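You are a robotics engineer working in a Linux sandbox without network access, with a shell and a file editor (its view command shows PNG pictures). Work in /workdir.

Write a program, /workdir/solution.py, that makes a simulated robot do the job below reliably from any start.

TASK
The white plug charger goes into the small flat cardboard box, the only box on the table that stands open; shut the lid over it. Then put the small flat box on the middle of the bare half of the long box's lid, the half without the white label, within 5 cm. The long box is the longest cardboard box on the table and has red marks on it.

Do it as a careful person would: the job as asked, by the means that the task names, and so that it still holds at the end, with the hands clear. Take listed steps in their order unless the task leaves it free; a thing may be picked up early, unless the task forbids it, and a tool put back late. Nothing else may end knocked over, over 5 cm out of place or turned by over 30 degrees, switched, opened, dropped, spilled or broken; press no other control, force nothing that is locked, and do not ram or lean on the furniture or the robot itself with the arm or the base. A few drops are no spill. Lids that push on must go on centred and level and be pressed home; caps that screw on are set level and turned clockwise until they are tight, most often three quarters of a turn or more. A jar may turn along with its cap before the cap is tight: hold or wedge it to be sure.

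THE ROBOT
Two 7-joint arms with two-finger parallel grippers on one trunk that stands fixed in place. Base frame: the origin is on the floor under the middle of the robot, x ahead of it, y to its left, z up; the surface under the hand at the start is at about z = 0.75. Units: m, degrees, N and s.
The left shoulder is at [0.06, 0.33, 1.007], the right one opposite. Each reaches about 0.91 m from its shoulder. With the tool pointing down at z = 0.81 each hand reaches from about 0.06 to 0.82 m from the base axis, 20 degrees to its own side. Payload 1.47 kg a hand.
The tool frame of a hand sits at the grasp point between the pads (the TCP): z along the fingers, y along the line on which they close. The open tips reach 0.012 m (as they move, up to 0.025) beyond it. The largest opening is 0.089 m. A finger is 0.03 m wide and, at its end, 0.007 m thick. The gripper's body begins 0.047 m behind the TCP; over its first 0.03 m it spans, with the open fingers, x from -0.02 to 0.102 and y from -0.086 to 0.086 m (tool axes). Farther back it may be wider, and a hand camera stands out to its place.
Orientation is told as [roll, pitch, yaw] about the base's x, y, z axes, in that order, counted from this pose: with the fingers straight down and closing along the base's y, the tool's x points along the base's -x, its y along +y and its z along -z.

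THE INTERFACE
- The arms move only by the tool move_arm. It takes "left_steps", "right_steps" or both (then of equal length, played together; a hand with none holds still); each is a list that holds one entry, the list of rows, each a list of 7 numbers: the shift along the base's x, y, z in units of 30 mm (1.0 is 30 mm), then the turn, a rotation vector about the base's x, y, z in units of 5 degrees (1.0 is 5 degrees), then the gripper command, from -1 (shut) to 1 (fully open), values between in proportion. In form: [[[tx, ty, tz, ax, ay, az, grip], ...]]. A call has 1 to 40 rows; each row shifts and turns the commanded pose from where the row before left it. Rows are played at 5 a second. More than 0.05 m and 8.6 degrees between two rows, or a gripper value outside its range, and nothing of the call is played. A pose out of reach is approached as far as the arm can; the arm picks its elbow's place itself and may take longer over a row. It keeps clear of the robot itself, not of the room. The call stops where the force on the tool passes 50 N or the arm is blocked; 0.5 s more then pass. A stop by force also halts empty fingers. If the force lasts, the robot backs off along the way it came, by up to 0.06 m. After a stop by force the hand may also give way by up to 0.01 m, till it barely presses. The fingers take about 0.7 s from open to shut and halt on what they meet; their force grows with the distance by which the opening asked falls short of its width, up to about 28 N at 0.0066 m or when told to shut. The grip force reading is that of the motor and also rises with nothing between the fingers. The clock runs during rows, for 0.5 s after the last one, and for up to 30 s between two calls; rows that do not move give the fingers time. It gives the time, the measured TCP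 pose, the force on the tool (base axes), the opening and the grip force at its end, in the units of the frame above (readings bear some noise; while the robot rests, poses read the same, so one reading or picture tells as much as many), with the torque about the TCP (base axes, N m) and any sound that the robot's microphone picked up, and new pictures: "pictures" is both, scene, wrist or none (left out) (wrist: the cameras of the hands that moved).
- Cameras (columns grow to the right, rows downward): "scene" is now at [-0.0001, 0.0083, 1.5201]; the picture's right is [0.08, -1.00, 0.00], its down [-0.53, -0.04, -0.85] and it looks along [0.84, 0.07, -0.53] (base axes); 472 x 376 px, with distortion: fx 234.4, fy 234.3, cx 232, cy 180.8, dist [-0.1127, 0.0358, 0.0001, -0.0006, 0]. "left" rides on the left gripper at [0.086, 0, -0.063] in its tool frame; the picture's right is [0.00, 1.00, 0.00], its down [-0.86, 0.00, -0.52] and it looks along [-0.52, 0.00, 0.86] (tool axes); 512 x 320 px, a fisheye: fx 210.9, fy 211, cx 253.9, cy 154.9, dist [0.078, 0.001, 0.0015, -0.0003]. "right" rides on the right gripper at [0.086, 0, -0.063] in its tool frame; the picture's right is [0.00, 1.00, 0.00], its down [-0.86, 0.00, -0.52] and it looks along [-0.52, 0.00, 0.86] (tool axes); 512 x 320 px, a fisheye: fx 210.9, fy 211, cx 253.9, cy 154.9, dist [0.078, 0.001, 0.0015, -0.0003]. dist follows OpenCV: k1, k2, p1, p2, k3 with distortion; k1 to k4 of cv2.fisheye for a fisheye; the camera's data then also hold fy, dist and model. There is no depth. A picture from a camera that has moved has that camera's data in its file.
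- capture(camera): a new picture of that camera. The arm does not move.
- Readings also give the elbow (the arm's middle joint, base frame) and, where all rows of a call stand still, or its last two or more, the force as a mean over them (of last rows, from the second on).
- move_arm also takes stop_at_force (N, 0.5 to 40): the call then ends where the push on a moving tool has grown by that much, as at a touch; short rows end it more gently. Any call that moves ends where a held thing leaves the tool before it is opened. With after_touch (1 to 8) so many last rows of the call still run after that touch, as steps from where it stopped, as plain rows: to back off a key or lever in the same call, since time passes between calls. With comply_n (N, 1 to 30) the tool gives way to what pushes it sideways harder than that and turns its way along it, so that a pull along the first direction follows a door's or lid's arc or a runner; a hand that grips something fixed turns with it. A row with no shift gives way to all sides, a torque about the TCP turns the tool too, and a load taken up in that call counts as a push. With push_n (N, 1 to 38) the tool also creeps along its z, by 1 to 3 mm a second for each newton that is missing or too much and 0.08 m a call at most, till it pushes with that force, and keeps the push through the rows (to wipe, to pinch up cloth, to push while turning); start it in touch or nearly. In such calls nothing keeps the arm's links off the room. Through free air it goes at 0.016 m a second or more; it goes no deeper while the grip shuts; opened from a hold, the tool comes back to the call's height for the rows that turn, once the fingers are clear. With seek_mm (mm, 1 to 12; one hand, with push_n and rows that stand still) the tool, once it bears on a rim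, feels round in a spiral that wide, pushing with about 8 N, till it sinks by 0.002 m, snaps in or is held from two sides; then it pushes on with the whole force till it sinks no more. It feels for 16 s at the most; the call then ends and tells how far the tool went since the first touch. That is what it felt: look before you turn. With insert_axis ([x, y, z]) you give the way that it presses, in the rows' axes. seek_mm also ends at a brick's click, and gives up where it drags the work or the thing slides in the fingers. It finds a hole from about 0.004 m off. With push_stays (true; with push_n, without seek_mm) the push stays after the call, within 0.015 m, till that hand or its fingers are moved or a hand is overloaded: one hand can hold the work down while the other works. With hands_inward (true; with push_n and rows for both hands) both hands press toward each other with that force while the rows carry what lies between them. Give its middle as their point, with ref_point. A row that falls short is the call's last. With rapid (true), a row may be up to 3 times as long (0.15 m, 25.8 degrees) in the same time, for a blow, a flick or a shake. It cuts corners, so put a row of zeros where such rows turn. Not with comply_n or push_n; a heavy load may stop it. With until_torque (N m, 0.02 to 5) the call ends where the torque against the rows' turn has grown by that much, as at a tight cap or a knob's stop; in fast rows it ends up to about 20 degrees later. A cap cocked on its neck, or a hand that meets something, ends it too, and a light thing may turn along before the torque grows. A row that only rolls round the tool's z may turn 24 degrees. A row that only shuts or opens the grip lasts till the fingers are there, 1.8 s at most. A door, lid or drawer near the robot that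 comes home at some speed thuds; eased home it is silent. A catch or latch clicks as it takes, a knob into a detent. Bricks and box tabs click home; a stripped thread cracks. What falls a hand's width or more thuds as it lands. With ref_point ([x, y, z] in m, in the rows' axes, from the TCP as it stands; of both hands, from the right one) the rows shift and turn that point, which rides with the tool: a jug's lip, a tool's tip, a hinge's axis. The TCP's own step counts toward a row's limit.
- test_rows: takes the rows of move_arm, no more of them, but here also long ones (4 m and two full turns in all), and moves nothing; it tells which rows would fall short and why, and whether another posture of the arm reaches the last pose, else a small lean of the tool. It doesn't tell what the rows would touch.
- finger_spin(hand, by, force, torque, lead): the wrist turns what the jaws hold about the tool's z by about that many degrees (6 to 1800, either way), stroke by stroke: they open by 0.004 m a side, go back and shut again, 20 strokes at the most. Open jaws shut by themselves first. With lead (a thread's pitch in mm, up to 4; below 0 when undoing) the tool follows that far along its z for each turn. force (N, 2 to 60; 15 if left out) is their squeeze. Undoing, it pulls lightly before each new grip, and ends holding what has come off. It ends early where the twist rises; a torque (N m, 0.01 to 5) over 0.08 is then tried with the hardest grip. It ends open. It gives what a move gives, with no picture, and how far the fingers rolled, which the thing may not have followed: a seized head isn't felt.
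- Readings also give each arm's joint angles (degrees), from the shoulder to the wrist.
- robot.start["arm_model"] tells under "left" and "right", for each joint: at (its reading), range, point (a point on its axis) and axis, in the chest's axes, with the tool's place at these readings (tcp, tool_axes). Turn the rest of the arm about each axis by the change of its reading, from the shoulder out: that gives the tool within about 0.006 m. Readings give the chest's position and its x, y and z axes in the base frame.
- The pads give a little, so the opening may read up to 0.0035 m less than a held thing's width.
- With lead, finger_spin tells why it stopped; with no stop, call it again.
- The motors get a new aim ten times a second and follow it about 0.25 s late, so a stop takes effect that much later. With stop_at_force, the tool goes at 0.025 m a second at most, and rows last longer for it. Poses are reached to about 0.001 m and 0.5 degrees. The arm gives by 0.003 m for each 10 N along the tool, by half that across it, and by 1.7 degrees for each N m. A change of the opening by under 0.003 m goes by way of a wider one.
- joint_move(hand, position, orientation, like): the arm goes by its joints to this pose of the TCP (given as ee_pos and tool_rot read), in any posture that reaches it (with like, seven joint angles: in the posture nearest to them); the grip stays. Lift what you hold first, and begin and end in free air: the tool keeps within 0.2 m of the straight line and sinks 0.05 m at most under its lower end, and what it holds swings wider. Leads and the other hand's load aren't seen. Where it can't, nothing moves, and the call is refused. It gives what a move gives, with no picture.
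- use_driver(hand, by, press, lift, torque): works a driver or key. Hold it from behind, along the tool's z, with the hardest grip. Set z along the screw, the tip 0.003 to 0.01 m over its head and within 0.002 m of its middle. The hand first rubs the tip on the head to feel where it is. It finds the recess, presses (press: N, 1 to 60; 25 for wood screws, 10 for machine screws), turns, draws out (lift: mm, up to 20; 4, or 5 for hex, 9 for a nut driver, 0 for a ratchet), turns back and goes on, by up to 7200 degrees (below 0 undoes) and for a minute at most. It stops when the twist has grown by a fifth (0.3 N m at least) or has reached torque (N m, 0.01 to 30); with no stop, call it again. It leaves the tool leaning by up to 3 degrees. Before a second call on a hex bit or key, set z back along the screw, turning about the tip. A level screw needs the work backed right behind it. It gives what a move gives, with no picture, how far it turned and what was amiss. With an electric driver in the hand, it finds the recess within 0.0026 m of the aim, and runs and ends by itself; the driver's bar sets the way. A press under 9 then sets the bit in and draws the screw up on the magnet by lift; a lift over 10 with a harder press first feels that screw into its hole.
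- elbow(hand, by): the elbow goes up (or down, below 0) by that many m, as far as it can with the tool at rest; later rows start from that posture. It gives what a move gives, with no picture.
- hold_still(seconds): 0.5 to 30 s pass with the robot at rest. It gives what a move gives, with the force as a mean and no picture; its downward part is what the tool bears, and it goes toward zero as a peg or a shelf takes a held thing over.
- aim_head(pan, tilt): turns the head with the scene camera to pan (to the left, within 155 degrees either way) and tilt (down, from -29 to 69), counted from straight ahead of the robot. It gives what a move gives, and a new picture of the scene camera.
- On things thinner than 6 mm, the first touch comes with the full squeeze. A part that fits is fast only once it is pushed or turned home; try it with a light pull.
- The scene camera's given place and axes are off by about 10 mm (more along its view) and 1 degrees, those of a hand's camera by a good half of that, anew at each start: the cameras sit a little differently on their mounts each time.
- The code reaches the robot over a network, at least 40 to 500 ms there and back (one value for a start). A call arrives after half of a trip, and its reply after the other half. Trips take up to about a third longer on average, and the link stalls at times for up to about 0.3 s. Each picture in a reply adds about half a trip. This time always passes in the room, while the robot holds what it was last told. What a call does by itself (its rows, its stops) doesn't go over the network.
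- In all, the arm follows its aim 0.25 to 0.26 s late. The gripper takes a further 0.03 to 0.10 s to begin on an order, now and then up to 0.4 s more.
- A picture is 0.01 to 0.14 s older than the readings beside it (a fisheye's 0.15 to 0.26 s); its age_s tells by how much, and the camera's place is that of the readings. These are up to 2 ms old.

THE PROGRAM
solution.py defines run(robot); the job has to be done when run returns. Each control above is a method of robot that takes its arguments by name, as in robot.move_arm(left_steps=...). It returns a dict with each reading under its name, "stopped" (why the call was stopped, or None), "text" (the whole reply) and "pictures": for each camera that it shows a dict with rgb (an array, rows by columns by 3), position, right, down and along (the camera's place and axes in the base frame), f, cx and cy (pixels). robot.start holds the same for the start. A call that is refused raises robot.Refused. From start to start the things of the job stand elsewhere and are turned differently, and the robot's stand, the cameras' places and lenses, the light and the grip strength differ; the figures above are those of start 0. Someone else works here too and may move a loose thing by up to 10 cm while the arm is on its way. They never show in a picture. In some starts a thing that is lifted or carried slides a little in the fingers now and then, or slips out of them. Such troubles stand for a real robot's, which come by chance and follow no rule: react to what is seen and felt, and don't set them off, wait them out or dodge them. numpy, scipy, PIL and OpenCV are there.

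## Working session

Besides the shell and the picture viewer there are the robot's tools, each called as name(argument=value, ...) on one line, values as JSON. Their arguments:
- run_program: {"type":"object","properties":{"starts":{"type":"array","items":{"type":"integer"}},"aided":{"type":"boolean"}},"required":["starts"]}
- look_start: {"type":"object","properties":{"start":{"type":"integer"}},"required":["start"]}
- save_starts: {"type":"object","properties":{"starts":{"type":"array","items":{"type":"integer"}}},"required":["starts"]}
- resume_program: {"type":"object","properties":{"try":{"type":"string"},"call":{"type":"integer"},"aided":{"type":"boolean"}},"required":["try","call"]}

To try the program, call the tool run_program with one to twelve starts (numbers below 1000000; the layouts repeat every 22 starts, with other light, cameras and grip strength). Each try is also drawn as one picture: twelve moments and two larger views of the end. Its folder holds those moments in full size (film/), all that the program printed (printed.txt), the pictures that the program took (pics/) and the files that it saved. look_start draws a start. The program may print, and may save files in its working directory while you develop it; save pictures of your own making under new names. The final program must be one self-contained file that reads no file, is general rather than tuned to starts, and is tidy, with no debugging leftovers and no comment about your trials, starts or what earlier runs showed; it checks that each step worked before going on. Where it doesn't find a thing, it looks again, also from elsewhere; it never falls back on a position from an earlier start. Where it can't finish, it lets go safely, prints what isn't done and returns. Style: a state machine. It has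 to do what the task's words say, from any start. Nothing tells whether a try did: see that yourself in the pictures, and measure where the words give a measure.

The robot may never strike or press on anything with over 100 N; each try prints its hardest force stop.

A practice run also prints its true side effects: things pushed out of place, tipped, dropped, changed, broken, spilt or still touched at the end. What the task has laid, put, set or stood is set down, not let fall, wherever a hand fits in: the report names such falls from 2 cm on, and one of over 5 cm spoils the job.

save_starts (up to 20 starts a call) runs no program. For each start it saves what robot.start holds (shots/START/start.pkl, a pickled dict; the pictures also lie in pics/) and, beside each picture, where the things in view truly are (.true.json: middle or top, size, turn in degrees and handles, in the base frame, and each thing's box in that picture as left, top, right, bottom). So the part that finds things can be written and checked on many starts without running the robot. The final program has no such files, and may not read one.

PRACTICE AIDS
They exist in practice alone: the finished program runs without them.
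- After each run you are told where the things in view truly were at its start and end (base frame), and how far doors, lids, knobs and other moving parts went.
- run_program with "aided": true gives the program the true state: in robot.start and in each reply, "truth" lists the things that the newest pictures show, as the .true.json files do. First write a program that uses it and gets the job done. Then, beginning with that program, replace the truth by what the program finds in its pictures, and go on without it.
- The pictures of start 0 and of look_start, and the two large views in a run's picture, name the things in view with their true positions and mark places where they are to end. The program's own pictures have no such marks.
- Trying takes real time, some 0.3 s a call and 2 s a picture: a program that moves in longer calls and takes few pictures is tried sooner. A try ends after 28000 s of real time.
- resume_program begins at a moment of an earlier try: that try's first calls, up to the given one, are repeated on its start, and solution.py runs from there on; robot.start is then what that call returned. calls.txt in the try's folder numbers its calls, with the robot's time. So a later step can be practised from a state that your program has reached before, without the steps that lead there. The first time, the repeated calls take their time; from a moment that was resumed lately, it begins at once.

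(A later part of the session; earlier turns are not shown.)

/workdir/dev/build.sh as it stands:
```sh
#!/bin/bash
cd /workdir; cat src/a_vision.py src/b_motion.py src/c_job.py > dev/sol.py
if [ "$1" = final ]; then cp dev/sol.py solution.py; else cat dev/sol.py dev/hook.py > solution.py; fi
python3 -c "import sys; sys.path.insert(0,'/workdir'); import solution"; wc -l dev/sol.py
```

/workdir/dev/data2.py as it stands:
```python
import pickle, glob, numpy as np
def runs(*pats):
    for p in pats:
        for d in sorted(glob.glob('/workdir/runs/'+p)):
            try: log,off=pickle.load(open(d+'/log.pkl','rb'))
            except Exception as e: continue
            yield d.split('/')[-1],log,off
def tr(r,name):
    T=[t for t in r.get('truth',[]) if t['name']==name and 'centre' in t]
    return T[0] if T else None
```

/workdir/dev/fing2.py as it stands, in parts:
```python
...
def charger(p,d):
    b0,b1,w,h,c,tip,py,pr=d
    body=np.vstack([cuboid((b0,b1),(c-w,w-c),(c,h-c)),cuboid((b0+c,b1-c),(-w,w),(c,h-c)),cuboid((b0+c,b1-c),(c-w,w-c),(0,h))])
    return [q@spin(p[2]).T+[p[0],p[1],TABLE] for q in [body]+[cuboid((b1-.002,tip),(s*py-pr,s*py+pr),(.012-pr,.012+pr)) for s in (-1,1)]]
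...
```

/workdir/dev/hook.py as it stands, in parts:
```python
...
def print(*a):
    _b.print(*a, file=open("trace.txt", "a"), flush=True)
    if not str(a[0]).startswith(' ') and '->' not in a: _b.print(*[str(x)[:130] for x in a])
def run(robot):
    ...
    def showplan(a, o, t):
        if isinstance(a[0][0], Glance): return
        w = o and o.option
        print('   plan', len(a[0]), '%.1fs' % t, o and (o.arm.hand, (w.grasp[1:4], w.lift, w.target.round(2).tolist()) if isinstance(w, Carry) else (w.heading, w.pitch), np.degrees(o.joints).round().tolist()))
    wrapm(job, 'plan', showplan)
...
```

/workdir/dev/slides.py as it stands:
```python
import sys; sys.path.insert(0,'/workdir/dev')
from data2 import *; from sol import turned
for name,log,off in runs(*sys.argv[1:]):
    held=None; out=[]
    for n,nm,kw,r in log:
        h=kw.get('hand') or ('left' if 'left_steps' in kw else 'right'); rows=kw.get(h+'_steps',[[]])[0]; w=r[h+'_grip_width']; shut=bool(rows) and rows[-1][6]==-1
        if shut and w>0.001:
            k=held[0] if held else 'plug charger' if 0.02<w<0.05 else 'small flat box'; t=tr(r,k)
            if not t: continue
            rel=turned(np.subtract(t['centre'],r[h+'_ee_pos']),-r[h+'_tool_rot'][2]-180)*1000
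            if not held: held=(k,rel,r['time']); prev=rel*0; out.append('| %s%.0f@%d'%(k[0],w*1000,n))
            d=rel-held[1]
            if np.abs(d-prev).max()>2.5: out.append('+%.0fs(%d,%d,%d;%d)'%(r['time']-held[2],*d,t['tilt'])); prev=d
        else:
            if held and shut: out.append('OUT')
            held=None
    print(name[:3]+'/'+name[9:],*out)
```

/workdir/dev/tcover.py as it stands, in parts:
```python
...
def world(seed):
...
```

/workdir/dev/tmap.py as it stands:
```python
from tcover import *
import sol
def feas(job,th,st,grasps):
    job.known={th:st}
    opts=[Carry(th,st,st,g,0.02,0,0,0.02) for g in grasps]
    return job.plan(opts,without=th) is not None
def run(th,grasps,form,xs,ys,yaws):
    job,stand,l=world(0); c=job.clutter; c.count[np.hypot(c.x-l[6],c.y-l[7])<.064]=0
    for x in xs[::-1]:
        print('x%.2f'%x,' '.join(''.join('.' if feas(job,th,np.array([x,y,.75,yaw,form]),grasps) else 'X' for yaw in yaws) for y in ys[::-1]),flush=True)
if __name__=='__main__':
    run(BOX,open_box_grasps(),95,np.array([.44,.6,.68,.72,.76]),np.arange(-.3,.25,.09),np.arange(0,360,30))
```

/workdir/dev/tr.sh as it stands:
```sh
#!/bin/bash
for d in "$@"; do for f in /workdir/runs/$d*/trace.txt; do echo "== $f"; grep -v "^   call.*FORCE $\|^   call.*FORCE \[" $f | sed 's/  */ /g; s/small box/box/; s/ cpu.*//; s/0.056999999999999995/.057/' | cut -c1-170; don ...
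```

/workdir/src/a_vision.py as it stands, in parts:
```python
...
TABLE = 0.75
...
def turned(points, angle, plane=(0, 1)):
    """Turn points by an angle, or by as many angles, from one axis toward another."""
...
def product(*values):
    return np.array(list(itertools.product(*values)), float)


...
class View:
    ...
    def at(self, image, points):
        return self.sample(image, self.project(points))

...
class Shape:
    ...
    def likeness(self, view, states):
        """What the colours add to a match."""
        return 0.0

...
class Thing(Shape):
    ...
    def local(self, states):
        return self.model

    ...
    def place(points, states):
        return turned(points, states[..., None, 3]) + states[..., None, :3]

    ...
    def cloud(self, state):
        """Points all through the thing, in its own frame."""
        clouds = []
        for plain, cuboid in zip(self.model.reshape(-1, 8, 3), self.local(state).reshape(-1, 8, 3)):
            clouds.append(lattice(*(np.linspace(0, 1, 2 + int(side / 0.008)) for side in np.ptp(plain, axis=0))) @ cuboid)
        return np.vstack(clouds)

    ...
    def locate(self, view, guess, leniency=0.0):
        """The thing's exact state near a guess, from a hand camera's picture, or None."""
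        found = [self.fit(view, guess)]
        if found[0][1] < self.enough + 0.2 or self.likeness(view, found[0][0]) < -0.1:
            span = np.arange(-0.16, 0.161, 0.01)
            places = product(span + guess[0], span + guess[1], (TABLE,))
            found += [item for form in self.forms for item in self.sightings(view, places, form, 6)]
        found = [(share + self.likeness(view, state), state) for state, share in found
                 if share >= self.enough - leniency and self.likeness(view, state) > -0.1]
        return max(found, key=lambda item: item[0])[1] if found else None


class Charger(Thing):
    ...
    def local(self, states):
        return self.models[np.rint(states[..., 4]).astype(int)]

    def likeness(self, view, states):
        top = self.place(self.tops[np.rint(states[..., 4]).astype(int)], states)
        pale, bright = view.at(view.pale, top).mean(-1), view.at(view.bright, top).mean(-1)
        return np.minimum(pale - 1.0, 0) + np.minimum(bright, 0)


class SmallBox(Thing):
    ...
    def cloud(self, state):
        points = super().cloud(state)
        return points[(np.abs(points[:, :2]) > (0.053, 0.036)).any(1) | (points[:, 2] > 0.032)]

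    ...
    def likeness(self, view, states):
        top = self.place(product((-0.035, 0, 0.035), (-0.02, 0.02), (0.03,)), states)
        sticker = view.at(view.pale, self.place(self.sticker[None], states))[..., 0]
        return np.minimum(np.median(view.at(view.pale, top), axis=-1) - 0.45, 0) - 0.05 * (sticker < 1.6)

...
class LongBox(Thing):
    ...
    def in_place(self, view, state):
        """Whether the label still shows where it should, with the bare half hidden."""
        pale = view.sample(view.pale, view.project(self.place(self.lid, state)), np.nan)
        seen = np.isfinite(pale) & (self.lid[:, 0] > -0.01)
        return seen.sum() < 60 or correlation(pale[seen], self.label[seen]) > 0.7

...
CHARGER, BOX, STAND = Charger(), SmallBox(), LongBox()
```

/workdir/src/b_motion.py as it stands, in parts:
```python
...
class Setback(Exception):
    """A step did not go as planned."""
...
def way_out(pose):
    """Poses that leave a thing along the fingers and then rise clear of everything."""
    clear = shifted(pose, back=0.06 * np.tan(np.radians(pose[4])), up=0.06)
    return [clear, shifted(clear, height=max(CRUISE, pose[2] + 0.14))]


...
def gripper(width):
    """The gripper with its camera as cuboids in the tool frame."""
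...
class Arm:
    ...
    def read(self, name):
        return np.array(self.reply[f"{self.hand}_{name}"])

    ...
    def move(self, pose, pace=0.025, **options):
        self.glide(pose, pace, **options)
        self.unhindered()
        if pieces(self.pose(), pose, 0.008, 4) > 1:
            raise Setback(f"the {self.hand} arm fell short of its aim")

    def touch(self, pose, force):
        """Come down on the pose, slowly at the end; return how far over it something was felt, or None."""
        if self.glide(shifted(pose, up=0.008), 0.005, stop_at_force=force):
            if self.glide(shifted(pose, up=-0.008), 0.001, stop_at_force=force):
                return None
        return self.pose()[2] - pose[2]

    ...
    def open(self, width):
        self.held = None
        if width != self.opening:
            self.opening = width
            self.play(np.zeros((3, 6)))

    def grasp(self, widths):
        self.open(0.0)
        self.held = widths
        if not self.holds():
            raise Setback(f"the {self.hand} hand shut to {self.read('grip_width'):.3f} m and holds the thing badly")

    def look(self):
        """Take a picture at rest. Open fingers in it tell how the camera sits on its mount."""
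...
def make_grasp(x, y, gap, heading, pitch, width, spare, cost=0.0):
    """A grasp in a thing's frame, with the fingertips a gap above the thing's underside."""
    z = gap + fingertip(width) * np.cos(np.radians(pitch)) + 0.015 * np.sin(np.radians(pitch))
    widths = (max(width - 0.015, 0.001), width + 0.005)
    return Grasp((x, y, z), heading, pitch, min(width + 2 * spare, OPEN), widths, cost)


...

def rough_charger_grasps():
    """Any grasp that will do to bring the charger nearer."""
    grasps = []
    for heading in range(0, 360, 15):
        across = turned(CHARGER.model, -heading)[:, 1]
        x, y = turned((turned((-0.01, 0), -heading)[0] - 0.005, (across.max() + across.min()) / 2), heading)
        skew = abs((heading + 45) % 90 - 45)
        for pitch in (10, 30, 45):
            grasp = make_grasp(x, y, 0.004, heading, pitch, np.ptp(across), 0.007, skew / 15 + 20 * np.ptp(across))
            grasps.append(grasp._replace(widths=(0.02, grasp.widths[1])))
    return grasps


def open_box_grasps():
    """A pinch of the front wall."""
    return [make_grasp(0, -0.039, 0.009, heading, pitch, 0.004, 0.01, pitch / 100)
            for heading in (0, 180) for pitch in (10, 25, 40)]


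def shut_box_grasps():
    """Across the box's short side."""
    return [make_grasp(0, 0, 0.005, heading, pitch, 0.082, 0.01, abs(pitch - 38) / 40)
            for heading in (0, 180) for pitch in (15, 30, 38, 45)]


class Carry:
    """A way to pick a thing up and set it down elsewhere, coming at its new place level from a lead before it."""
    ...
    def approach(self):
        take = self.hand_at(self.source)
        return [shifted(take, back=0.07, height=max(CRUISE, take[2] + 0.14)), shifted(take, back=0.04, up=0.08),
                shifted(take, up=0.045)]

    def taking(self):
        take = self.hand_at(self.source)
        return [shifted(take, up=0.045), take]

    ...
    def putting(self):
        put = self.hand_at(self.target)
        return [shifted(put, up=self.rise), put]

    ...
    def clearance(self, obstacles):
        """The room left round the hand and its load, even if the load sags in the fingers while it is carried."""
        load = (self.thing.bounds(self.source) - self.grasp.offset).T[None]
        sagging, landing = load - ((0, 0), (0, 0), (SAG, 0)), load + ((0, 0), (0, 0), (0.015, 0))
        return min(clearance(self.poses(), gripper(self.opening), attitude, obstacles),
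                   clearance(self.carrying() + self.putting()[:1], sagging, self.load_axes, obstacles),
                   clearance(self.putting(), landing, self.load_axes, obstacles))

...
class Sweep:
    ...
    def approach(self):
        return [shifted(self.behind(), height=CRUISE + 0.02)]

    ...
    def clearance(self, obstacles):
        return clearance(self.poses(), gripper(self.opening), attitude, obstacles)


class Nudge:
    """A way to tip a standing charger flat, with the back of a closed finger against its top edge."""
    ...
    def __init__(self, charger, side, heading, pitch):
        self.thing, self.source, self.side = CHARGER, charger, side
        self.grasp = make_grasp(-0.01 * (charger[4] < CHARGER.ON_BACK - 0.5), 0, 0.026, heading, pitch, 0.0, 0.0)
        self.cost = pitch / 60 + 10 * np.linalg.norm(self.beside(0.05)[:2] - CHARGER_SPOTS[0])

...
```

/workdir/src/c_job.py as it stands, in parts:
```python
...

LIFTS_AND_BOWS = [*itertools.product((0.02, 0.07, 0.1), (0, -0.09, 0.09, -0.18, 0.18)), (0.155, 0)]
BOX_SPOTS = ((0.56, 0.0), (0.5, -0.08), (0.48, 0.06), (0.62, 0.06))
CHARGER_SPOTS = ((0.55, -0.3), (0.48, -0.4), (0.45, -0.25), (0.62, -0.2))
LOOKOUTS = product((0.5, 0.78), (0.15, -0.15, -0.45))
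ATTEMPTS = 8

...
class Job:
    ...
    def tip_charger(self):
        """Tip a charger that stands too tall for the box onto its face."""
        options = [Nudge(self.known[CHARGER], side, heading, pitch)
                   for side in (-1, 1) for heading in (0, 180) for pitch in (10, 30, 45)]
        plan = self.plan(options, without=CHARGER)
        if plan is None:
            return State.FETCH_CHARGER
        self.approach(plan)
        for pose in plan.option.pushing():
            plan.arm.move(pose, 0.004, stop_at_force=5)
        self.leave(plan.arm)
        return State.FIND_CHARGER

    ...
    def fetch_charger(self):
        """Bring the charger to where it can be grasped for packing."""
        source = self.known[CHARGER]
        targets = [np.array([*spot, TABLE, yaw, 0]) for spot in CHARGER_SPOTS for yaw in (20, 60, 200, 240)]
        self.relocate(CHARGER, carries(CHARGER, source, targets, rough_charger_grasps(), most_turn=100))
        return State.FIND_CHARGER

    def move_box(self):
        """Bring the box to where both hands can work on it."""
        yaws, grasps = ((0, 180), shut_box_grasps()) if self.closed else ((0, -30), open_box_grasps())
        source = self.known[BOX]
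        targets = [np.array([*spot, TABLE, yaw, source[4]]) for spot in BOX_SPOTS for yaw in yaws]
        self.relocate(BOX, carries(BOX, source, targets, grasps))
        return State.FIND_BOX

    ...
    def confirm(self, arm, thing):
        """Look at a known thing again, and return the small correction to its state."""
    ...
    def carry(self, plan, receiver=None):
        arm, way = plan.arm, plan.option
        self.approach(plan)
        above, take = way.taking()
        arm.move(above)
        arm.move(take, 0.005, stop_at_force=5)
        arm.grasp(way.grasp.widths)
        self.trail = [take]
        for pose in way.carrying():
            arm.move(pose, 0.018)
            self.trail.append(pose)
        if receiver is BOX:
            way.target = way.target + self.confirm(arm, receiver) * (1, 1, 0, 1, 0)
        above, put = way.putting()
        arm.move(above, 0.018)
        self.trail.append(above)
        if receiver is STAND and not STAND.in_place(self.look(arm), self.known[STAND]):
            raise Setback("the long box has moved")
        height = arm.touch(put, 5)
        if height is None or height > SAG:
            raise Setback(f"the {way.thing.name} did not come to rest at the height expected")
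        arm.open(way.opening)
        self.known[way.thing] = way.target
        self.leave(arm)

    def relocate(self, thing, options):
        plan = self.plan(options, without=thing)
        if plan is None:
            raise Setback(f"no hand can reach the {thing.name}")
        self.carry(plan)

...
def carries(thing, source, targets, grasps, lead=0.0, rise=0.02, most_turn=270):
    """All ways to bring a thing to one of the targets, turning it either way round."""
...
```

View /tmp/m.png

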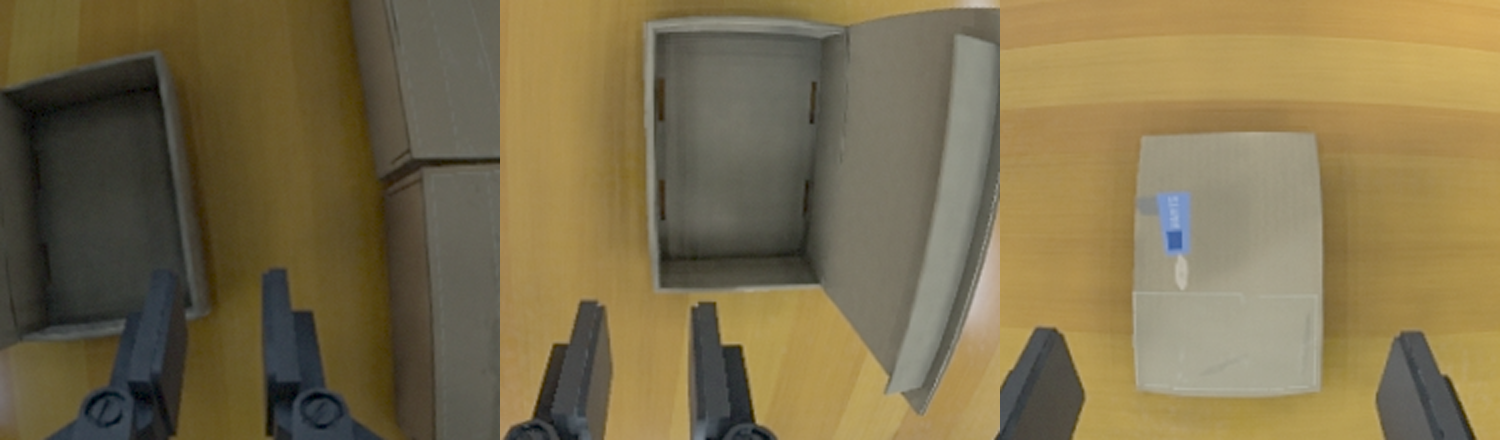

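```bash
cd /workdir && python3 - <<'E'
p='src/a_vision.py'; s=open(p).read()
def rep(a,b):
    global s
    assert s.count(a)==1,(s.count(a),a); s=s.replace(a,b)
rep("self.likeness(view, found[0][0]) < -0.1:","self.likeness(view, found[0][0]) < -0.05:")
rep("- 0.45, 0) - 0.05 * (sticker < 1.6)","- 0.45, 0) - 0.08 * backward")
rep("        sticker = view.at(view.pale, self.place(self.sticker[None], states))[..., 0]\n",
    "        backward = (view.at(view.pale, self.place(self.sticker[None], states))[..., 0] < 1.6) & (states[..., 4] < 15)\n")
open(p,'w').write(s)
p='src/b_motion.py'; s=open(p).read()
rep('''def rough_charger_grasps():
    """Any grasp that will do to bring the charger nearer."""
    grasps = []
    for heading in range(0, 360, 15):
        across = turned(CHARGER.model, -heading)[:, 1]
        x, y = turned((turned((-0.01, 0), -heading)[0] - 0.005, (across.max() + across.min()) / 2), heading)
''','''def rough_charger_grasps(state):
    """Any grasp that will do to bring the charger nearer."""
    grasps = []
    for heading in range(0, 360, 15):
        along, across, _ = turned(CHARGER.local(state), -heading).T
        x, y = turned((along[:8].mean() - 0.005, (across.max() + across.min()) / 2), heading)
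''')
rep("grasp._replace(widths=(0.02, grasp.widths[1]))","grasp._replace(widths=(0.018, grasp.widths[1]))")
rep('''def shut_box_grasps():''','''def lid_grasps():
    """A pinch of the raised lid's side edge, just over the hinge; the card is too thin to show in the opening."""
    return [make_grasp(x, 0.041, 0.038, heading, 42, 0.002, 0.026, 1.0)._replace(widths=(-0.002, 0.006))
            for x, heading in ((-0.061, 0), (0.061, 180))]


def shut_box_grasps():''')
rep('''        self.grasp = make_grasp(-0.01 * (charger[4] < CHARGER.ON_BACK - 0.5), 0, 0.026, heading, pitch, 0.0, 0.0)''',
    '''        self.grasp = make_grasp(CHARGER.local(charger)[:8, 0].mean(), 0, 0.026, heading, pitch, 0.0, 0.0)''')
open(p,'w').write(s)
p='src/c_job.py'; s=open(p).read()
rep("ATTEMPTS = 8","ATTEMPTS = 12")
rep('''        targets = [np.array([*spot, TABLE, yaw, 0]) for spot in CHARGER_SPOTS for yaw in (20, 60, 200, 240)]
        self.relocate(CHARGER, carries(CHARGER, source, targets, rough_charger_grasps(), most_turn=100))
''','''        targets = [np.array([*spot, TABLE, yaw, source[4]]) for spot in CHARGER_SPOTS for yaw in (20, 60, 200, 240)]
        self.relocate(CHARGER, carries(CHARGER, source, targets, rough_charger_grasps(source), most_turn=100))
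''')
rep('''        """Bring the box to where both hands can work on it."""''','''        """Bring the box to where both hands can work on it, or at least draw it nearer."""''')
rep('''        self.relocate(BOX, carries(BOX, source, targets, grasps))
''','''        unturned = [np.r_[spot, source[2:]] for spot in BOX_SPOTS]
        pulls = carries(BOX, source, unturned, grasps + ([] if self.closed else lid_grasps()))
        self.relocate(BOX, carries(BOX, source, targets, grasps), [way for way in pulls if way.lift == LOW])
''')
rep("LIFTS_AND_BOWS = [*itertools.product((0.02, 0.07, 0.1)","LOW = 0.02\nLIFTS_AND_BOWS = [*itertools.product((LOW, 0.07, 0.1)")
rep('''    def relocate(self, thing, options):
        plan = self.plan(options, without=thing)
''','''    def relocate(self, thing, options, fallbacks=()):
        plan = self.plan(options, without=thing) or self.plan(fallbacks, without=thing)
''')
old=s[s.index("        if receiver is BOX:\n"):s.index("        height = arm.touch(put, 5)")]
rep(old,'''        for _ in range(2 if receiver is BOX else 1):
            if receiver is BOX:
                way.target = way.target + self.confirm(arm, BOX) * (1, 1, 0, 1, 0)
            above, put = way.putting()
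            arm.move(above, 0.018)
            self.trail.append(above)
        if receiver is STAND and not STAND.in_place(self.look(arm), self.known[STAND]):
            raise Setback("the long box has moved")
''')
open(p,'w').write(s)
p='dev/hook.py'; s=open(p).read()
s=s.replace("if isinstance(a[0][0], Glance): return","if not a[0] or isinstance(a[0][0], Glance): return").replace("(w.heading, w.pitch), np","(w.side, w.grasp[1:3]) if isinstance(w, Nudge) else (w.heading, w.pitch), np")
open(p,'w').write(s)
E
dev/build.sh; cd dev; cat > /tmp/t5.py <<'E'
import sys; sys.path.insert(0,'/workdir/dev')
from tmap import *
if sys.argv[1]=='b':
    run(BOX,open_box_grasps()+lid_grasps(),95,np.array([.44,.6,.72,.76]),np.arange(-.3,.25,.09),np.arange(0,360,30))
    print('shut'); run(BOX,shut_box_grasps(),0,np.array([.44,.6,.68,.72,.76]),np.arange(-.3,.25,.09),np.arange(0,180,30))
    # gripper against the box itself for the lid pinch
    st=np.array([0.6,0,.75,0,95.]); t=cKDTree(BOX.place(BOX.cloud(st),st))
    for g in lid_grasps():
        w=Carry(BOX,st,st,g,.02,0,0,.02); P=w.approach()+w.taking(); print(g.offset,[round(1000*clearance(P[i:i+2],gripper(g.opening),attitude,t),1) for i in range(len(P)-1)],[round(1000*clearance(way_out(P[-1])[::-1]+[P[-1]],gripper(g.opening),attitude,t),1)])
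else:
    z=np.array([0,0,.75,0,0]); run(CHARGER,rough_charger_grasps(z),0,np.array([.42,.78,.88,.93,.98]),np.arange(-.6,-.0,.1),np.arange(0,180,45))
    print('nudge'); job,stand,l=world(0); c=job.clutter; c.count[np.hypot(c.x-l[6],c.y-l[7])<.064]=0
    for x in (.98,.93,.88,.78,.6,.45):
        row=[]
        for y in np.arange(-.6,0,.1)[::-1]:
            row.append('')
            for yaw in range(0,180,45):
                st=np.array([x,y,.75,yaw,1]); job.known={CHARGER:st}
                row[-1]+='.' if job.plan([Nudge(st,s,h,p) for s in(-1,1) for h in(0,180) for p in(10,30,45)],without=CHARGER) else 'X'
        print('x%.2f'%x,*row)
E
export OMP_NUM_THREADS=1; python3 /tmp/t5.py b > /tmp/o1 2>&1 & python3 /tmp/t5.py c > /tmp/o2 2>&1; wait; cat /tmp/o1 /tmp/o2
```

```text
1220 dev/sol.py
x0.76 ...X........ ............ ............ ............ ............ ............ ...X........
x0.72 ............ ............ ............ ............ ............ ............ ............
x0.60 .....X....X. ............ ............ ............ ............ ............ ............
x0.44 ............ ............ ............ ............ ............ ............ ............
shut
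x0.76 ..XX.. ..XXX. ...XX. ...X.. ...X.. ...X.. ...X..
x0.72 ...... ...... ...... ...... ...... ...... ......
x0.68 ...... ...... ...... ...... ...... ...... ......
x0.60 .....X ...... ...... ...... ...... ...... ......
x0.44 ...... ...... ...... ...... ...... ...... ......
(-0.061, 0.041, np.float64(0.0665742939086801)) [np.float64(37.2), np.float64(16.5), np.float64(16.5), np.float64(8.6)] [np.float64(8.6)]
(0.061, 0.041, np.float64(0.0665742939086801)) [np.float64(37.2), np.float64(16.5), np.float64(16.5), np.float64(8.6)] [np.float64(8.6)]
x0.98 XXXX XXXX XXXX XXXX XXXX XXXX
x0.93 XXXX XXXX ..XX ..XX XXXX XXXX
x0.88 XXXX X..X .... .... .... ...X
x0.78 .... .... .... .... .... ....
x0.42 .... .... .... .... .... ....
nudge
x0.98 XXXX XXXX XXXX XXXX XXXX XXXX
x0.93 XXXX XXXX .XXX .XXX XXXX XXXX
x0.88 XXXX .XXX ..XX .XXX .XXX .XXX
x0.78 ..X. ..X. ..X. ..X. ..X. .XX.
x0.60 .... .... .... .... .... ....
x0.45 .... .... .... .... .... ....
```

```bash
cd /workdir && python3 - <<'E'
p='src/b_motion.py'; s=open(p).read()
assert s.count("for pitch in (10, 30, 45):")==1
s=s.replace("for pitch in (10, 30, 45):","for pitch in (10, 30, 45, 57):")
s=s.replace("skew / 15 + 20 * np.ptp(across))","skew / 15 + 20 * np.ptp(across) + pitch / 60)")
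open(p,'w').write(s)
p='src/c_job.py'; s=open(p).read()
s=s.replace("for heading in (0, 180) for pitch in (10, 30, 45)]","for heading in (0, 180) for pitch in (10, 30, 45, 57)]")
open(p,'w').write(s)
E
dev/build.sh; sed -i 's/in(10,30,45)/in(10,30,45,57)/' /tmp/t5.py; cd dev; OMP_NUM_THREADS=1 python3 /tmp/t5.py c
```

```text
1220 dev/sol.py
x0.98 XXXX XXXX XXXX XXXX XXXX XXXX
x0.93 XXXX XXXX ..XX ..XX XXXX XXXX
x0.88 XXXX X..X .... .... .... ...X
x0.78 .... .... .... .... .... ....
x0.42 .... .... .... .... .... ....
nudge
x0.98 XXXX XXXX XXXX XXXX XXXX XXXX
x0.93 XXXX XXXX .XXX .XXX XXXX XXXX
x0.88 XXXX ..XX ..XX ..X. .XX. .XXX
x0.78 ..X. ..X. ..X. ..X. ..X. ..X.
x0.60 .... .... .... .... .... ....
x0.45 .... .... .... .... .... ....
```

run_program(starts=[22,27,28,29,30,31,32,44], aided=true)

```text
start 22: the program ran to its end; ended at 247 s after 99 calls; force stops 0; side effects: none; picture: runs/013_start22/film.png
truly, at the start (base frame, m): plug charger middle [0.839, -0.347, 0.762], turned 135.0 degrees; small flat box top [0.729, -0.095, 0.753], turned 85.0 degrees; small flat box lid middle [0.687, -0.092, 0.828], turned to 95.0 degrees (shut 0.0, open 170.0); small flat box middle [0.729, -0.095, 0.767], turned 85.0 degrees; bare front half of the long box lid top [0.881, 0.163, 0.831], turned -95.0 degrees; free end of the full spare tape roll middle [0.424, 0.539, 0.984], turned to 0.0 degrees (shut -10.0, open 178.0)
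truly, at the end (base frame, m): small flat box top [0.885, 0.164, 0.834], turned -5.0 degrees; small flat box lid middle [0.885, 0.16, 0.865], turned to 0.0 degrees (shut 0.0, open 170.0); small flat box middle [0.885, 0.164, 0.848], turned -5.0 degrees; bare front half of the long box lid top [0.881, 0.163, 0.831], turned -95.0 degrees; free end of the full spare tape roll middle [0.424, 0.539, 0.984], turned to 0.0 degrees (shut -10.0, open 178.0); full spare tape roll middle [0.41, 0.6, 0.984], turned -90.0 degrees; twelve volt two amp adapter box middle [0.2, 0.61, 0.984], turned -87.0 degrees
truly, parts that move: small flat box lid turns from 0 (shut) to 170 (open) degrees: 95 at the start, -0 to 95.3 on the way, 0 at the end; free end of the full spare tape roll turns from -10 (shut) to 178 (open) degrees: 0 at the start, 0 to 0 on the way, 0 at the end; twelve volt two amp adapter box lid turns from 0 (shut) to 170 (open) degrees: -0 at the start, -0 to -0 on the way, -0 at the end; gashed adapter box lid turns from 0 (shut) to 170 (open) degrees: -0 at the start, -0 to -0 on the way, -0 at the end; flat adapter box lid turns from 0 (shut) to 170 (open) degrees: -0 at the start, -0 to -0 on the way, -0 at the end; long box lid turns from 0 (shut) to 170 (open) degrees: -0 at the start, -0 to -0 on the way, -0 at the end; free end of the packing tape roll turns from -10 (shut) to 178 (open) degrees: 0 at the start, 0 to 0 on the way, 0 at the end; small carton back long flap turns from 0 (shut) to 170 (open) degrees: 0 at the start, 0 to 0 on the way, 0 at the end
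The job is done.

start 27: the program ran to its end; ended at 182 s after 73 calls; force stops 0; side effects: none; picture: runs/013_start27/film.png
truly, at the start (base frame, m): plug charger middle [0.708, -0.26, 0.762], turned 124.0 degrees; small flat box top [0.541, -0.142, 0.753], turned 178.0 degrees; small flat box lid middle [0.539, -0.185, 0.828], turned to 95.0 degrees (shut 0.0, open 170.0); small flat box middle [0.541, -0.142, 0.767], turned 178.0 degrees; bare front half of the long box lid top [0.881, 0.163, 0.831], turned -95.0 degrees
truly, at the end (base frame, m): small flat box top [0.884, 0.162, 0.834], turned 176.0 degrees; small flat box lid middle [0.884, 0.165, 0.865], turned to 0.1 degrees (shut 0.0, open 170.0); small flat box middle [0.884, 0.162, 0.848], turned 176.0 degrees; bare front half of the long box lid top [0.881, 0.163, 0.831], turned -95.0 degrees; free end of the full spare tape roll middle [0.424, 0.539, 0.984], turned to 0.0 degrees (shut -10.0, open 178.0); full spare tape roll middle [0.41, 0.6, 0.984], turned -90.0 degrees; twelve volt two amp adapter box middle [0.2, 0.61, 0.984], turned -87.0 degrees
truly, parts that move: small flat box lid turns from 0 (shut) to 170 (open) degrees: 95 at the start, -0 to 95 on the way, 0.1 at the end; free end of the full spare tape roll turns from -10 (shut) to 178 (open) degrees: 0 at the start, 0 to 0 on the way, 0 at the end; free end of the packing tape roll turns from -10 (shut) to 178 (open) degrees: 0 at the start, 0 to 0 on the way, 0 at the end; gashed adapter box lid turns from 0 (shut) to 170 (open) degrees: -0 at the start, -0 to -0 on the way, -0 at the end; flat adapter box lid turns from 0 (shut) to 170 (open) degrees: -0 at the start, -0 to -0 on the way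, -0 at the end; long box lid turns from 0 (shut) to 170 (open) degrees: -0 at the start, -0 to -0 on the way, -0 at the end; small carton back long flap turns from 0 (shut) to 170 (open) degrees: 0 at the start, 0 to 0 on the way, 0 at the end; small carton front long flap turns from 0 (shut) to 170 (open) degrees: -0 at the start, -0 to -0 on the way, -0 at the end
The job is done.

start 28: the program ran to its end; ended at 240 s after 95 calls; force stops 0; side effects: none; picture: runs/013_start28/film.png
truly, at the start (base frame, m): plug charger middle [0.761, -0.251, 0.762], turned 97.0 degrees; small flat box top [0.475, -0.111, 0.753], turned 2.0 degrees; small flat box lid middle [0.474, -0.069, 0.828], turned to 95.0 degrees (shut 0.0, open 170.0); small flat box middle [0.475, -0.111, 0.767], turned 2.0 degrees; bare front half of the long box lid top [0.831, 0.213, 0.831], turned -95.0 degrees; free end of the packing tape roll middle [0.745, -0.391, 0.774], turned to 0.0 degrees (shut -10.0, open 178.0)
truly, at the end (base frame, m): small flat box top [0.836, 0.213, 0.834], turned -5.0 degrees; small flat box lid middle [0.835, 0.21, 0.865], turned to 0.0 degrees (shut 0.0, open 170.0); small flat box middle [0.836, 0.213, 0.848], turned -5.0 degrees; bare front half of the long box lid top [0.831, 0.213, 0.831], turned -95.0 degrees; free end of the full spare tape roll middle [0.374, 0.589, 0.984], turned to 0.0 degrees (shut -10.0, open 178.0); full spare tape roll middle [0.36, 0.65, 0.984], turned -90.0 degrees
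truly, parts that move: small flat box lid turns from 0 (shut) to 170 (open) degrees: 95 at the start, -0 to 95 on the way, 0 at the end; free end of the packing tape roll turns from -10 (shut) to 178 (open) degrees: 0 at the start, 0 to 0 on the way, 0 at the end; free end of the full spare tape roll turns from -10 (shut) to 178 (open) degrees: 0 at the start, 0 to 0 on the way, 0 at the end; gashed adapter box lid turns from 0 (shut) to 170 (open) degrees: -0 at the start, -0 to -0 on the way, -0 at the end; flat adapter box lid turns from 0 (shut) to 170 (open) degrees: -0 at the start, -0 to -0 on the way, -0 at the end; long box lid turns from 0 (shut) to 170 (open) degrees: -0 at the start, -0 to -0 on the way, -0 at the end; small carton back long flap turns from 0 (shut) to 170 (open) degrees: 0 at the start, 0 to 0 on the way, 0 at the end; small carton front long flap turns from 0 (shut) to 170 (open) degrees: -0 at the start, -0 to -0 on the way, -0 at the end
The job is done.

start 29: the program ran to its end; ended at 313 s after 129 calls; force stops 0; side effects: none; picture: runs/013_start29/film.png
truly, at the start (base frame, m): plug charger middle [0.602, -0.331, 0.762], turned 14.0 degrees; small flat box top [0.648, 0.096, 0.753], turned 179.0 degrees; small flat box lid middle [0.647, 0.053, 0.828], turned to 95.0 degrees (shut 0.0, open 170.0); small flat box middle [0.648, 0.096, 0.767], turned 179.0 degrees; bare front half of the long box lid top [0.831, 0.213, 0.831], turned -95.0 degrees; long box lid middle [0.896, 0.204, 0.829], turned to -0.0 degrees (shut 0.0, open 170.0); long box middle [0.896, 0.207, 0.789], turned -95.0 degrees
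truly, at the end (base frame, m): small flat box top [0.836, 0.21, 0.834], turned -5.0 degrees; small flat box lid middle [0.836, 0.207, 0.865], turned to -0.0 degrees (shut 0.0, open 170.0); small flat box middle [0.836, 0.21, 0.848], turned -5.0 degrees; bare front half of the long box lid top [0.831, 0.213, 0.831], turned -95.0 degrees; free end of the full spare tape roll middle [0.374, 0.589, 0.984], turned to 0.0 degrees (shut -10.0, open 178.0); full spare tape roll middle [0.36, 0.65, 0.984], turned -90.0 degrees
truly, parts that move: small flat box lid turns from 0 (shut) to 170 (open) degrees: 95 at the start, -0 to 95.4 on the way, -0 at the end; long box lid turns from 0 (shut) to 170 (open) degrees: -0 at the start, -0 to -0 on the way, -0 at the end; free end of the full spare tape roll turns from -10 (shut) to 178 (open) degrees: 0 at the start, 0 to 0 on the way, 0 at the end; flat adapter box lid turns from 0 (shut) to 170 (open) degrees: -0 at the start, -0 to -0 on the way, -0 at the end; gashed adapter box lid turns from 0 (shut) to 170 (open) degrees: -0 at the start, -0 to -0 on the way, -0 at the end; small carton left end flap turns from 0 (shut) to 170 (open) degrees: 0 at the start, 0 to 0 on the way, 0 at the end; free end of the packing tape roll turns from -10 (shut) to 178 (open) degrees: 0 at the start, 0 to 0 on the way, 0 at the end; small carton back long flap turns from 0 (shut) to 170 (open) degrees: 0 at the start, 0 to 0 on the way, 0 at the end
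PACK: what the right hand held has slipped out
MOVE_BOX: no hand can reach the small box
The job is done.

start 30: the program ran to its end; ended at 172 s after 73 calls; force stops 0; side effects: none; picture: runs/013_start30/film.png
truly, at the start (base frame, m): plug charger middle [0.702, -0.464, 0.762], turned -29.0 degrees; small flat box top [0.537, -0.16, 0.753], turned -95.0 degrees; small flat box lid middle [0.579, -0.164, 0.828], turned to 95.0 degrees (shut 0.0, open 170.0); small flat box middle [0.537, -0.16, 0.767], turned -95.0 degrees; bare front half of the long box lid top [0.831, 0.163, 0.831], turned -95.0 degrees
truly, at the end (base frame, m): small flat box top [0.836, 0.161, 0.834], turned -5.0 degrees; small flat box lid middle [0.836, 0.158, 0.865], turned to 0.1 degrees (shut 0.0, open 170.0); small flat box middle [0.836, 0.161, 0.848], turned -5.0 degrees; bare front half of the long box lid top [0.831, 0.163, 0.831], turned -95.0 degrees; free end of the full spare tape roll middle [0.374, 0.539, 0.984], turned to 0.0 degrees (shut -10.0, open 178.0); full spare tape roll middle [0.36, 0.6, 0.984], turned -90.0 degrees
truly, parts that move: small flat box lid turns from 0 (shut) to 170 (open) degrees: 95 at the start, -0 to 95 on the way, 0.1 at the end; free end of the full spare tape roll turns from -10 (shut) to 178 (open) degrees: 0 at the start, 0 to 0 on the way, 0 at the end; gashed adapter box lid turns from 0 (shut) to 170 (open) degrees: -0 at the start, -0 to -0 on the way, -0 at the end; flat adapter box lid turns from 0 (shut) to 170 (open) degrees: -0 at the start, -0 to -0 on the way, -0 at the end; free end of the packing tape roll turns from -10 (shut) to 178 (open) degrees: 0 at the start, 0 to 0 on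 the way, 0 at the end; long box lid turns from 0 (shut) to 170 (open) degrees: -0 at the start, -0 to -0 on the way, -0 at the end; twelve volt two amp adapter box lid turns from 0 (shut) to 170 (open) degrees: -0 at the start, -0 to -0 on the way, -0 at the end; small carton back long flap turns from 0 (shut) to 170 (open) degrees: 0 at the start, 0 to 0 on the way, 0 at the end
The job is done.

start 31: the program ran to its end; ended at 209 s after 93 calls; force stops 0; side effects: none; picture: runs/013_start31/film.png
truly, at the start (base frame, m): plug charger middle [0.547, -0.366, 0.762], turned 51.0 degrees; small flat box top [0.51, -0.07, 0.753], turned 0.0 degrees; small flat box lid middle [0.51, -0.028, 0.828], turned to 95.0 degrees (shut 0.0, open 170.0); small flat box middle [0.51, -0.07, 0.767], turned 0.0 degrees; bare front half of the long box lid top [0.881, 0.163, 0.831], turned -95.0 degrees; free end of the packing tape roll middle [0.611, -0.441, 0.774], turned to 0.0 degrees (shut -10.0, open 178.0); packing tape roll middle [0.63, -0.5, 0.774], turned -90.0 degrees
truly, at the end (base frame, m): small flat box top [0.887, 0.162, 0.834], turned -5.0 degrees; small flat box lid middle [0.886, 0.158, 0.865], turned to 0.0 degrees (shut 0.0, open 170.0); small flat box middle [0.887, 0.162, 0.848], turned -5.0 degrees; bare front half of the long box lid top [0.882, 0.163, 0.831], turned -95.0 degrees; free end of the full spare tape roll middle [0.424, 0.539, 0.984], turned to 0.0 degrees (shut -10.0, open 178.0); full spare tape roll middle [0.41, 0.6, 0.984], turned -90.0 degrees; twelve volt two amp adapter box lid middle [0.2, 0.614, 1.008], turned to -0.0 degrees (shut 0.0, open 170.0); twelve volt two amp adapter box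 middle [0.2, 0.61, 0.984], turned -87.0 degrees; free end of the packing tape roll middle [0.611, -0.441, 0.774], turned to 0.0 degrees (shut -10.0, open 178.0); packing tape roll middle [0.63, -0.5, 0.774], turned -90.0 degrees
truly, parts that move: small flat box lid turns from 0 (shut) to 170 (open) degrees: 95 at the start, -0 to 95 on the way, 0 at the end; free end of the packing tape roll turns from -10 (shut) to 178 (open) degrees: 0 at the start, 0 to 0 on the way, 0 at the end; free end of the full spare tape roll turns from -10 (shut) to 178 (open) degrees: 0 at the start, 0 to 0 on the way, 0 at the end; twelve volt two amp adapter box lid turns from 0 (shut) to 170 (open) degrees: -0 at the start, -0 to -0 on the way, -0 at the end; gashed adapter box lid turns from 0 (shut) to 170 (open) degrees: -0 at the start, -0 to -0 on the way, -0 at the end; flat adapter box lid turns from 0 (shut) to 170 (open) degrees: -0 at the start, -0 to -0 on the way, -0 at the end; long box lid turns from 0 (shut) to 170 (open) degrees: -0 at the start, -0 to -0 on the way, -0 at the end; small carton back long flap turns from 0 (shut) to 170 (open) degrees: 0 at the start, 0 to 0 on the way, 0 at the end
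PACK: the charger has moved
The job is done.

start 32: the program ran to its end; ended at 213 s after 74 calls; force stops 0; side effects: none; picture: runs/013_start32/film.png
truly, at the start (base frame, m): plug charger middle [0.804, -0.285, 0.762], turned 57.0 degrees; small flat box top [0.523, -0.204, 0.753], turned -90.0 degrees; small flat box lid middle [0.566, -0.204, 0.828], turned to 95.0 degrees (shut 0.0, open 170.0); small flat box middle [0.523, -0.204, 0.767], turned -90.0 degrees; bare front half of the long box lid top [0.881, 0.163, 0.831], turned -95.0 degrees
truly, at the end (base frame, m): small flat box top [0.887, 0.162, 0.834], turned -5.0 degrees; small flat box lid middle [0.887, 0.159, 0.865], turned to 0.1 degrees (shut 0.0, open 170.0); small flat box middle [0.887, 0.162, 0.848], turned -5.0 degrees; bare front half of the long box lid top [0.881, 0.163, 0.831], turned -95.0 degrees; free end of the full spare tape roll middle [0.424, 0.539, 0.984], turned to 0.0 degrees (shut -10.0, open 178.0); full spare tape roll middle [0.41, 0.6, 0.984], turned -90.0 degrees; twelve volt two amp adapter box lid middle [0.2, 0.614, 1.008], turned to -0.0 degrees (shut 0.0, open 170.0); twelve volt two amp adapter box middle [0.2, 0.61, 0.984], turned -87.0 degrees
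truly, parts that move: small flat box lid turns from 0 (shut) to 170 (open) degrees: 95 at the start, -0 to 95 on the way, 0.1 at the end; free end of the full spare tape roll turns from -10 (shut) to 178 (open) degrees: 0 at the start, 0 to 0 on the way, 0 at the end; twelve volt two amp adapter box lid turns from 0 (shut) to 170 (open) degrees: -0 at the start, -0 to -0 on the way, -0 at the end; gashed adapter box lid turns from 0 (shut) to 170 (open) degrees: -0 at the start, -0 to -0 on the way, -0 at the end; free end of the packing tape roll turns from -10 (shut) to 178 (open) degrees: 0 at the start, 0 to 0 on the way, 0 at the end; flat adapter box lid turns from 0 (shut) to 170 (open) degrees: -0 at the start, -0 to -0 on the way, -0 at the end; long box lid turns from 0 (shut) to 170 (open) degrees: -0 at the start, -0 to -0 on the way, -0 at the end; small carton back long flap turns from 0 (shut) to 170 (open) degrees: 0 at the start, 0 to 0 on the way, 0 at the end
The job is done.

start 44: the program ran to its end; ended at 724 s after 214 calls; force stops 0; side effects: none; picture: runs/013_start44/film.png
truly, at the start (base frame, m): plug charger middle [0.839, -0.347, 0.762], turned 135.0 degrees; small flat box lid middle [0.687, -0.092, 0.828], turned to 95.0 degrees (shut 0.0, open 170.0); small flat box middle [0.729, -0.095, 0.767], turned 85.0 degrees; bare front half of the long box lid top [0.881, 0.163, 0.831], turned -95.0 degrees; free end of the full spare tape roll middle [0.424, 0.539, 0.984], turned to 0.0 degrees (shut -10.0, open 178.0)
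truly, at the end (base frame, m): plug charger middle [0.839, -0.347, 0.762], turned 135.0 degrees; small flat box top [0.796, -0.101, 0.753], turned 86.0 degrees; small flat box lid middle [0.799, -0.102, 0.784], turned to -0.0 degrees (shut 0.0, open 170.0); small flat box middle [0.796, -0.101, 0.767], turned 86.0 degrees; bare front half of the long box lid top [0.881, 0.163, 0.831], turned -95.0 degrees; long box lid middle [0.946, 0.154, 0.829], turned to -0.0 degrees (shut 0.0, open 170.0); long box middle [0.946, 0.157, 0.789], turned -95.0 degrees; small carton back long flap middle [1.011, 0.254, 0.809], turned to 0.0 degrees (shut 0.0, open 170.0); flat adapter box lid middle [0.937, 0.016, 0.798], turned to -0.0 degrees (shut 0.0, open 170.0); small carton front long flap middle [1.011, 0.254, 0.769], turned to -0.0 degrees (shut 0.0, open 170.0); small carton middle [0.999, 0.314, 0.789], turned 11.0 degrees; flat adapter box middle [0.937, 0.012, 0.774], turned -92.0 degrees; gashed adapter box lid middle [0.936, -0.101, 0.798], turned to -0.0 degrees (shut 0.0, open 170.0); gashed adapter box middle [0.936, -0.105, 0.774], turned -92.0 degrees
truly, parts that move: small flat box lid turns from 0 (shut) to 170 (open) degrees: 95 at the start, -0 to 95 on the way, -0 at the end; free end of the full spare tape roll turns from -10 (shut) to 178 (open) degrees: 0 at the start, 0 to 0 on the way, 0 at the end; twelve volt two amp adapter box lid turns from 0 (shut) to 170 (open) degrees: -0 at the start, -0 to -0 on the way, -0 at the end; gashed adapter box lid turns from 0 (shut) to 170 (open) degrees: -0 at the start, -0 to -0 on the way, -0 at the end; flat adapter box lid turns from 0 (shut) to 170 (open) degrees: -0 at the start, -0 to -0 on the way,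 -0 at the end; long box lid turns from 0 (shut) to 170 (open) degrees: -0 at the start, -0 to -0 on the way, -0 at the end; small carton left end flap turns from 0 (shut) to 170 (open) degrees: 0 at the start, 0 to 0 on the way, 0 at the end; free end of the packing tape roll turns from -10 (shut) to 178 (open) degrees: 0 at the start, 0 to 0 on the way, 0 at the end
FIND_BOX: the small box was not found
FIND_BOX: the small box was not found
MOVE_BOX: no hand can reach the small box
MOVE_BOX: no hand can reach the small box
MOVE_BOX: no hand can reach the small box
MOVE_BOX: no hand can reach the small box
MOVE_BOX: no hand can reach the small box
MOVE_BOX: no hand can reach the small box
FIND_BOX: the small box was not found
FIND_BOX: the small box was not found
MOVE_BOX: no hand can reach the small box
MOVE_BOX: no hand can reach the small box
Not done: the small box is not on the long box.
```

```bash
cd /workdir && dev/tr.sh 013_start44 | head -36 | cut -c1-130; python3 dev/events.py '013*' | cut -c1-170; python3 dev/slides.py '013*';  dev/tr.sh 013_start29 | grep -B8 -A3 "no hand" | cut -c1-120
```

```text
== /workdir/runs/013_start44/trace.txt
SURVEY -> FIND_BOX call 4 t 9
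 see 6 box [ 0.728 -0.095 84.931 94.772] err -0.6 0.5 -0.1 sh 0.88
FIND_BOX -> SHUT call 6 t 16
 plan 36 0.3s ('right', (270, 15), [28.0, 20.0, -3.0, 93.0, -8.0, 54.0, 34.0])
 see 8 box [ 0.728 -0.095 84.885 94.776] err -0.6 0.4 -0.1 sh 0.89
 touch 18 None [-1.2 -0.5 3.4]
SHUT -> FIND_BOX call 20 t 53
 see 21 box None sh 0.17
 see 24 box None sh 0.13
 see 26 box None sh 0.15
FIND_BOX: the box was not found
SURVEY -> FIND_BOX call 28 t 76
 see 30 box None sh 0.12
 see 32 box None sh 0.00
 see 34 box None sh 0.17
 see 37 box None sh 0.42
 see 40 box None sh 0.23
FIND_BOX: the box was not found
SURVEY -> FIND_BOX call 42 t 126
 see 44 box None sh 0.10
 see 48 box None sh 0.09
 see 50 box None sh 0.12
 see 52 box None sh 0.09
 see 55 box [ 0.797 -0.102 87.528 16.913] err 0.6 0.4 1.5 sh 0.79
 see 58 box [ 0.796 -0.101 85.65 17.624] err 0.3 1.3 -0.4 sh 0.66
FIND_BOX -> SHUT call 58 t 180
 plan 36 0.2s ('right', (270, 30), [23.0, 44.0, -5.0, 63.0, -11.0, 47.0, 30.0])
 see 60 box [ 0.797 -0.101 86.337 15.934] err 0.6 1.0 0.3 sh 0.80
 touch 70 -0.0004507778996414302 [0.4 0.2 1.7]
SHUT -> FIND_BOX call 72 t 218
 see 73 box None sh 0.55
 see 76 box [ 0.797 -0.102 85.91 8.954] err 0.6 -1.1 -0.1 sh 0.63
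FIND_BOX -> FIND_STAND call 76 t 227
 see 79 long box [ 0.949 0.156 355.721 0. ] err 2.8 -0.6 0.7 sh 0.89
FIND_STAND -> STACK call 79 t 240
013_start29 SLIP call 46 +3 dt 6.7 w 0.0359 F 27.8 pitch 34.9 at [ 0.503 -0.082  0.802] stopped in row 10 (rig -> ([0.527, -0.105, 0.762], 48.0, 0)
013_start31 MOVED plug charger call 15 [0.547, -0.366, 0.762] 51.0 -> [0.466, -0.392, 0.762] 57.0 0 hand 0.07
013_start44 MOVED small flat box call 12 [0.729, -0.095, 0.767] 85.0 -> [0.742, -0.096, 0.767] 85.0 0 hand 0.12
013_start44 MOVED small flat box call 13 [0.742, -0.096, 0.767] 85.0 -> [0.758, -0.098, 0.767] 85.0 0 hand 0.11
013_start44 MOVED small flat box call 14 [0.758, -0.098, 0.767] 85.0 -> [0.771, -0.099, 0.767] 85.0 0 hand 0.11
013_start44 MOVED small flat box call 15 [0.771, -0.099, 0.767] 85.0 -> [0.785, -0.101, 0.767] 85.0 0 hand 0.09
013_start44 MOVED small flat box call 16 [0.785, -0.101, 0.767] 85.0 -> [0.796, -0.102, 0.767] 85.0 0 hand 0.08
013/22 | s3@18 | p36@44 | s81@86
013/27 | p36@18 | s82@60
013/28 | s62@18 +2s(0,3,-20;0) +4s(30,-105,-20;0) +6s(92,-174,-20;0) +11s(93,-171,-8;0) +14s(92,-171,0;0) | p36@40 | s81@82
013/29 | s3@20 +10s(6,0,-18;0) | p36@43 OUT | p36@67 | s82@117 +4s(2,0,-8;8) +6s(-1,0,-9;10) +15s(-2,0,-6;9)
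013/30 | p36@18 | s82@60
013/31 | p36@38 | s81@80
013/32 | p36@18 | s82@61
013/44
 see 97 box [ 0.634 0.009 -15.315 -0.003] err -0.7 5.3 0.7 sh 0.91
FIND_BOX -> FIND_STAND call 97 t 211
 see 100 long box [ 0.897 0.206 -4.877 0. ] err 1.4 -1.3 0.1 sh 0.88
FIND_STAND -> STACK call 100 t 221
 plan 768 5.8s None
STACK -> MOVE_BOX call 100 t 221
 plan 1536 15.1s None
 plan 160 2.4s None
MOVE_BOX: no hand can reach the box
SURVEY -> FIND_BOX call 102 t 250
 see 105 box [ 0.635 0.005 345.029 -0.006] err 0.3 1.0 1.0 sh 0.93
FIND_BOX -> FIND_STAND call 105 t 257
```

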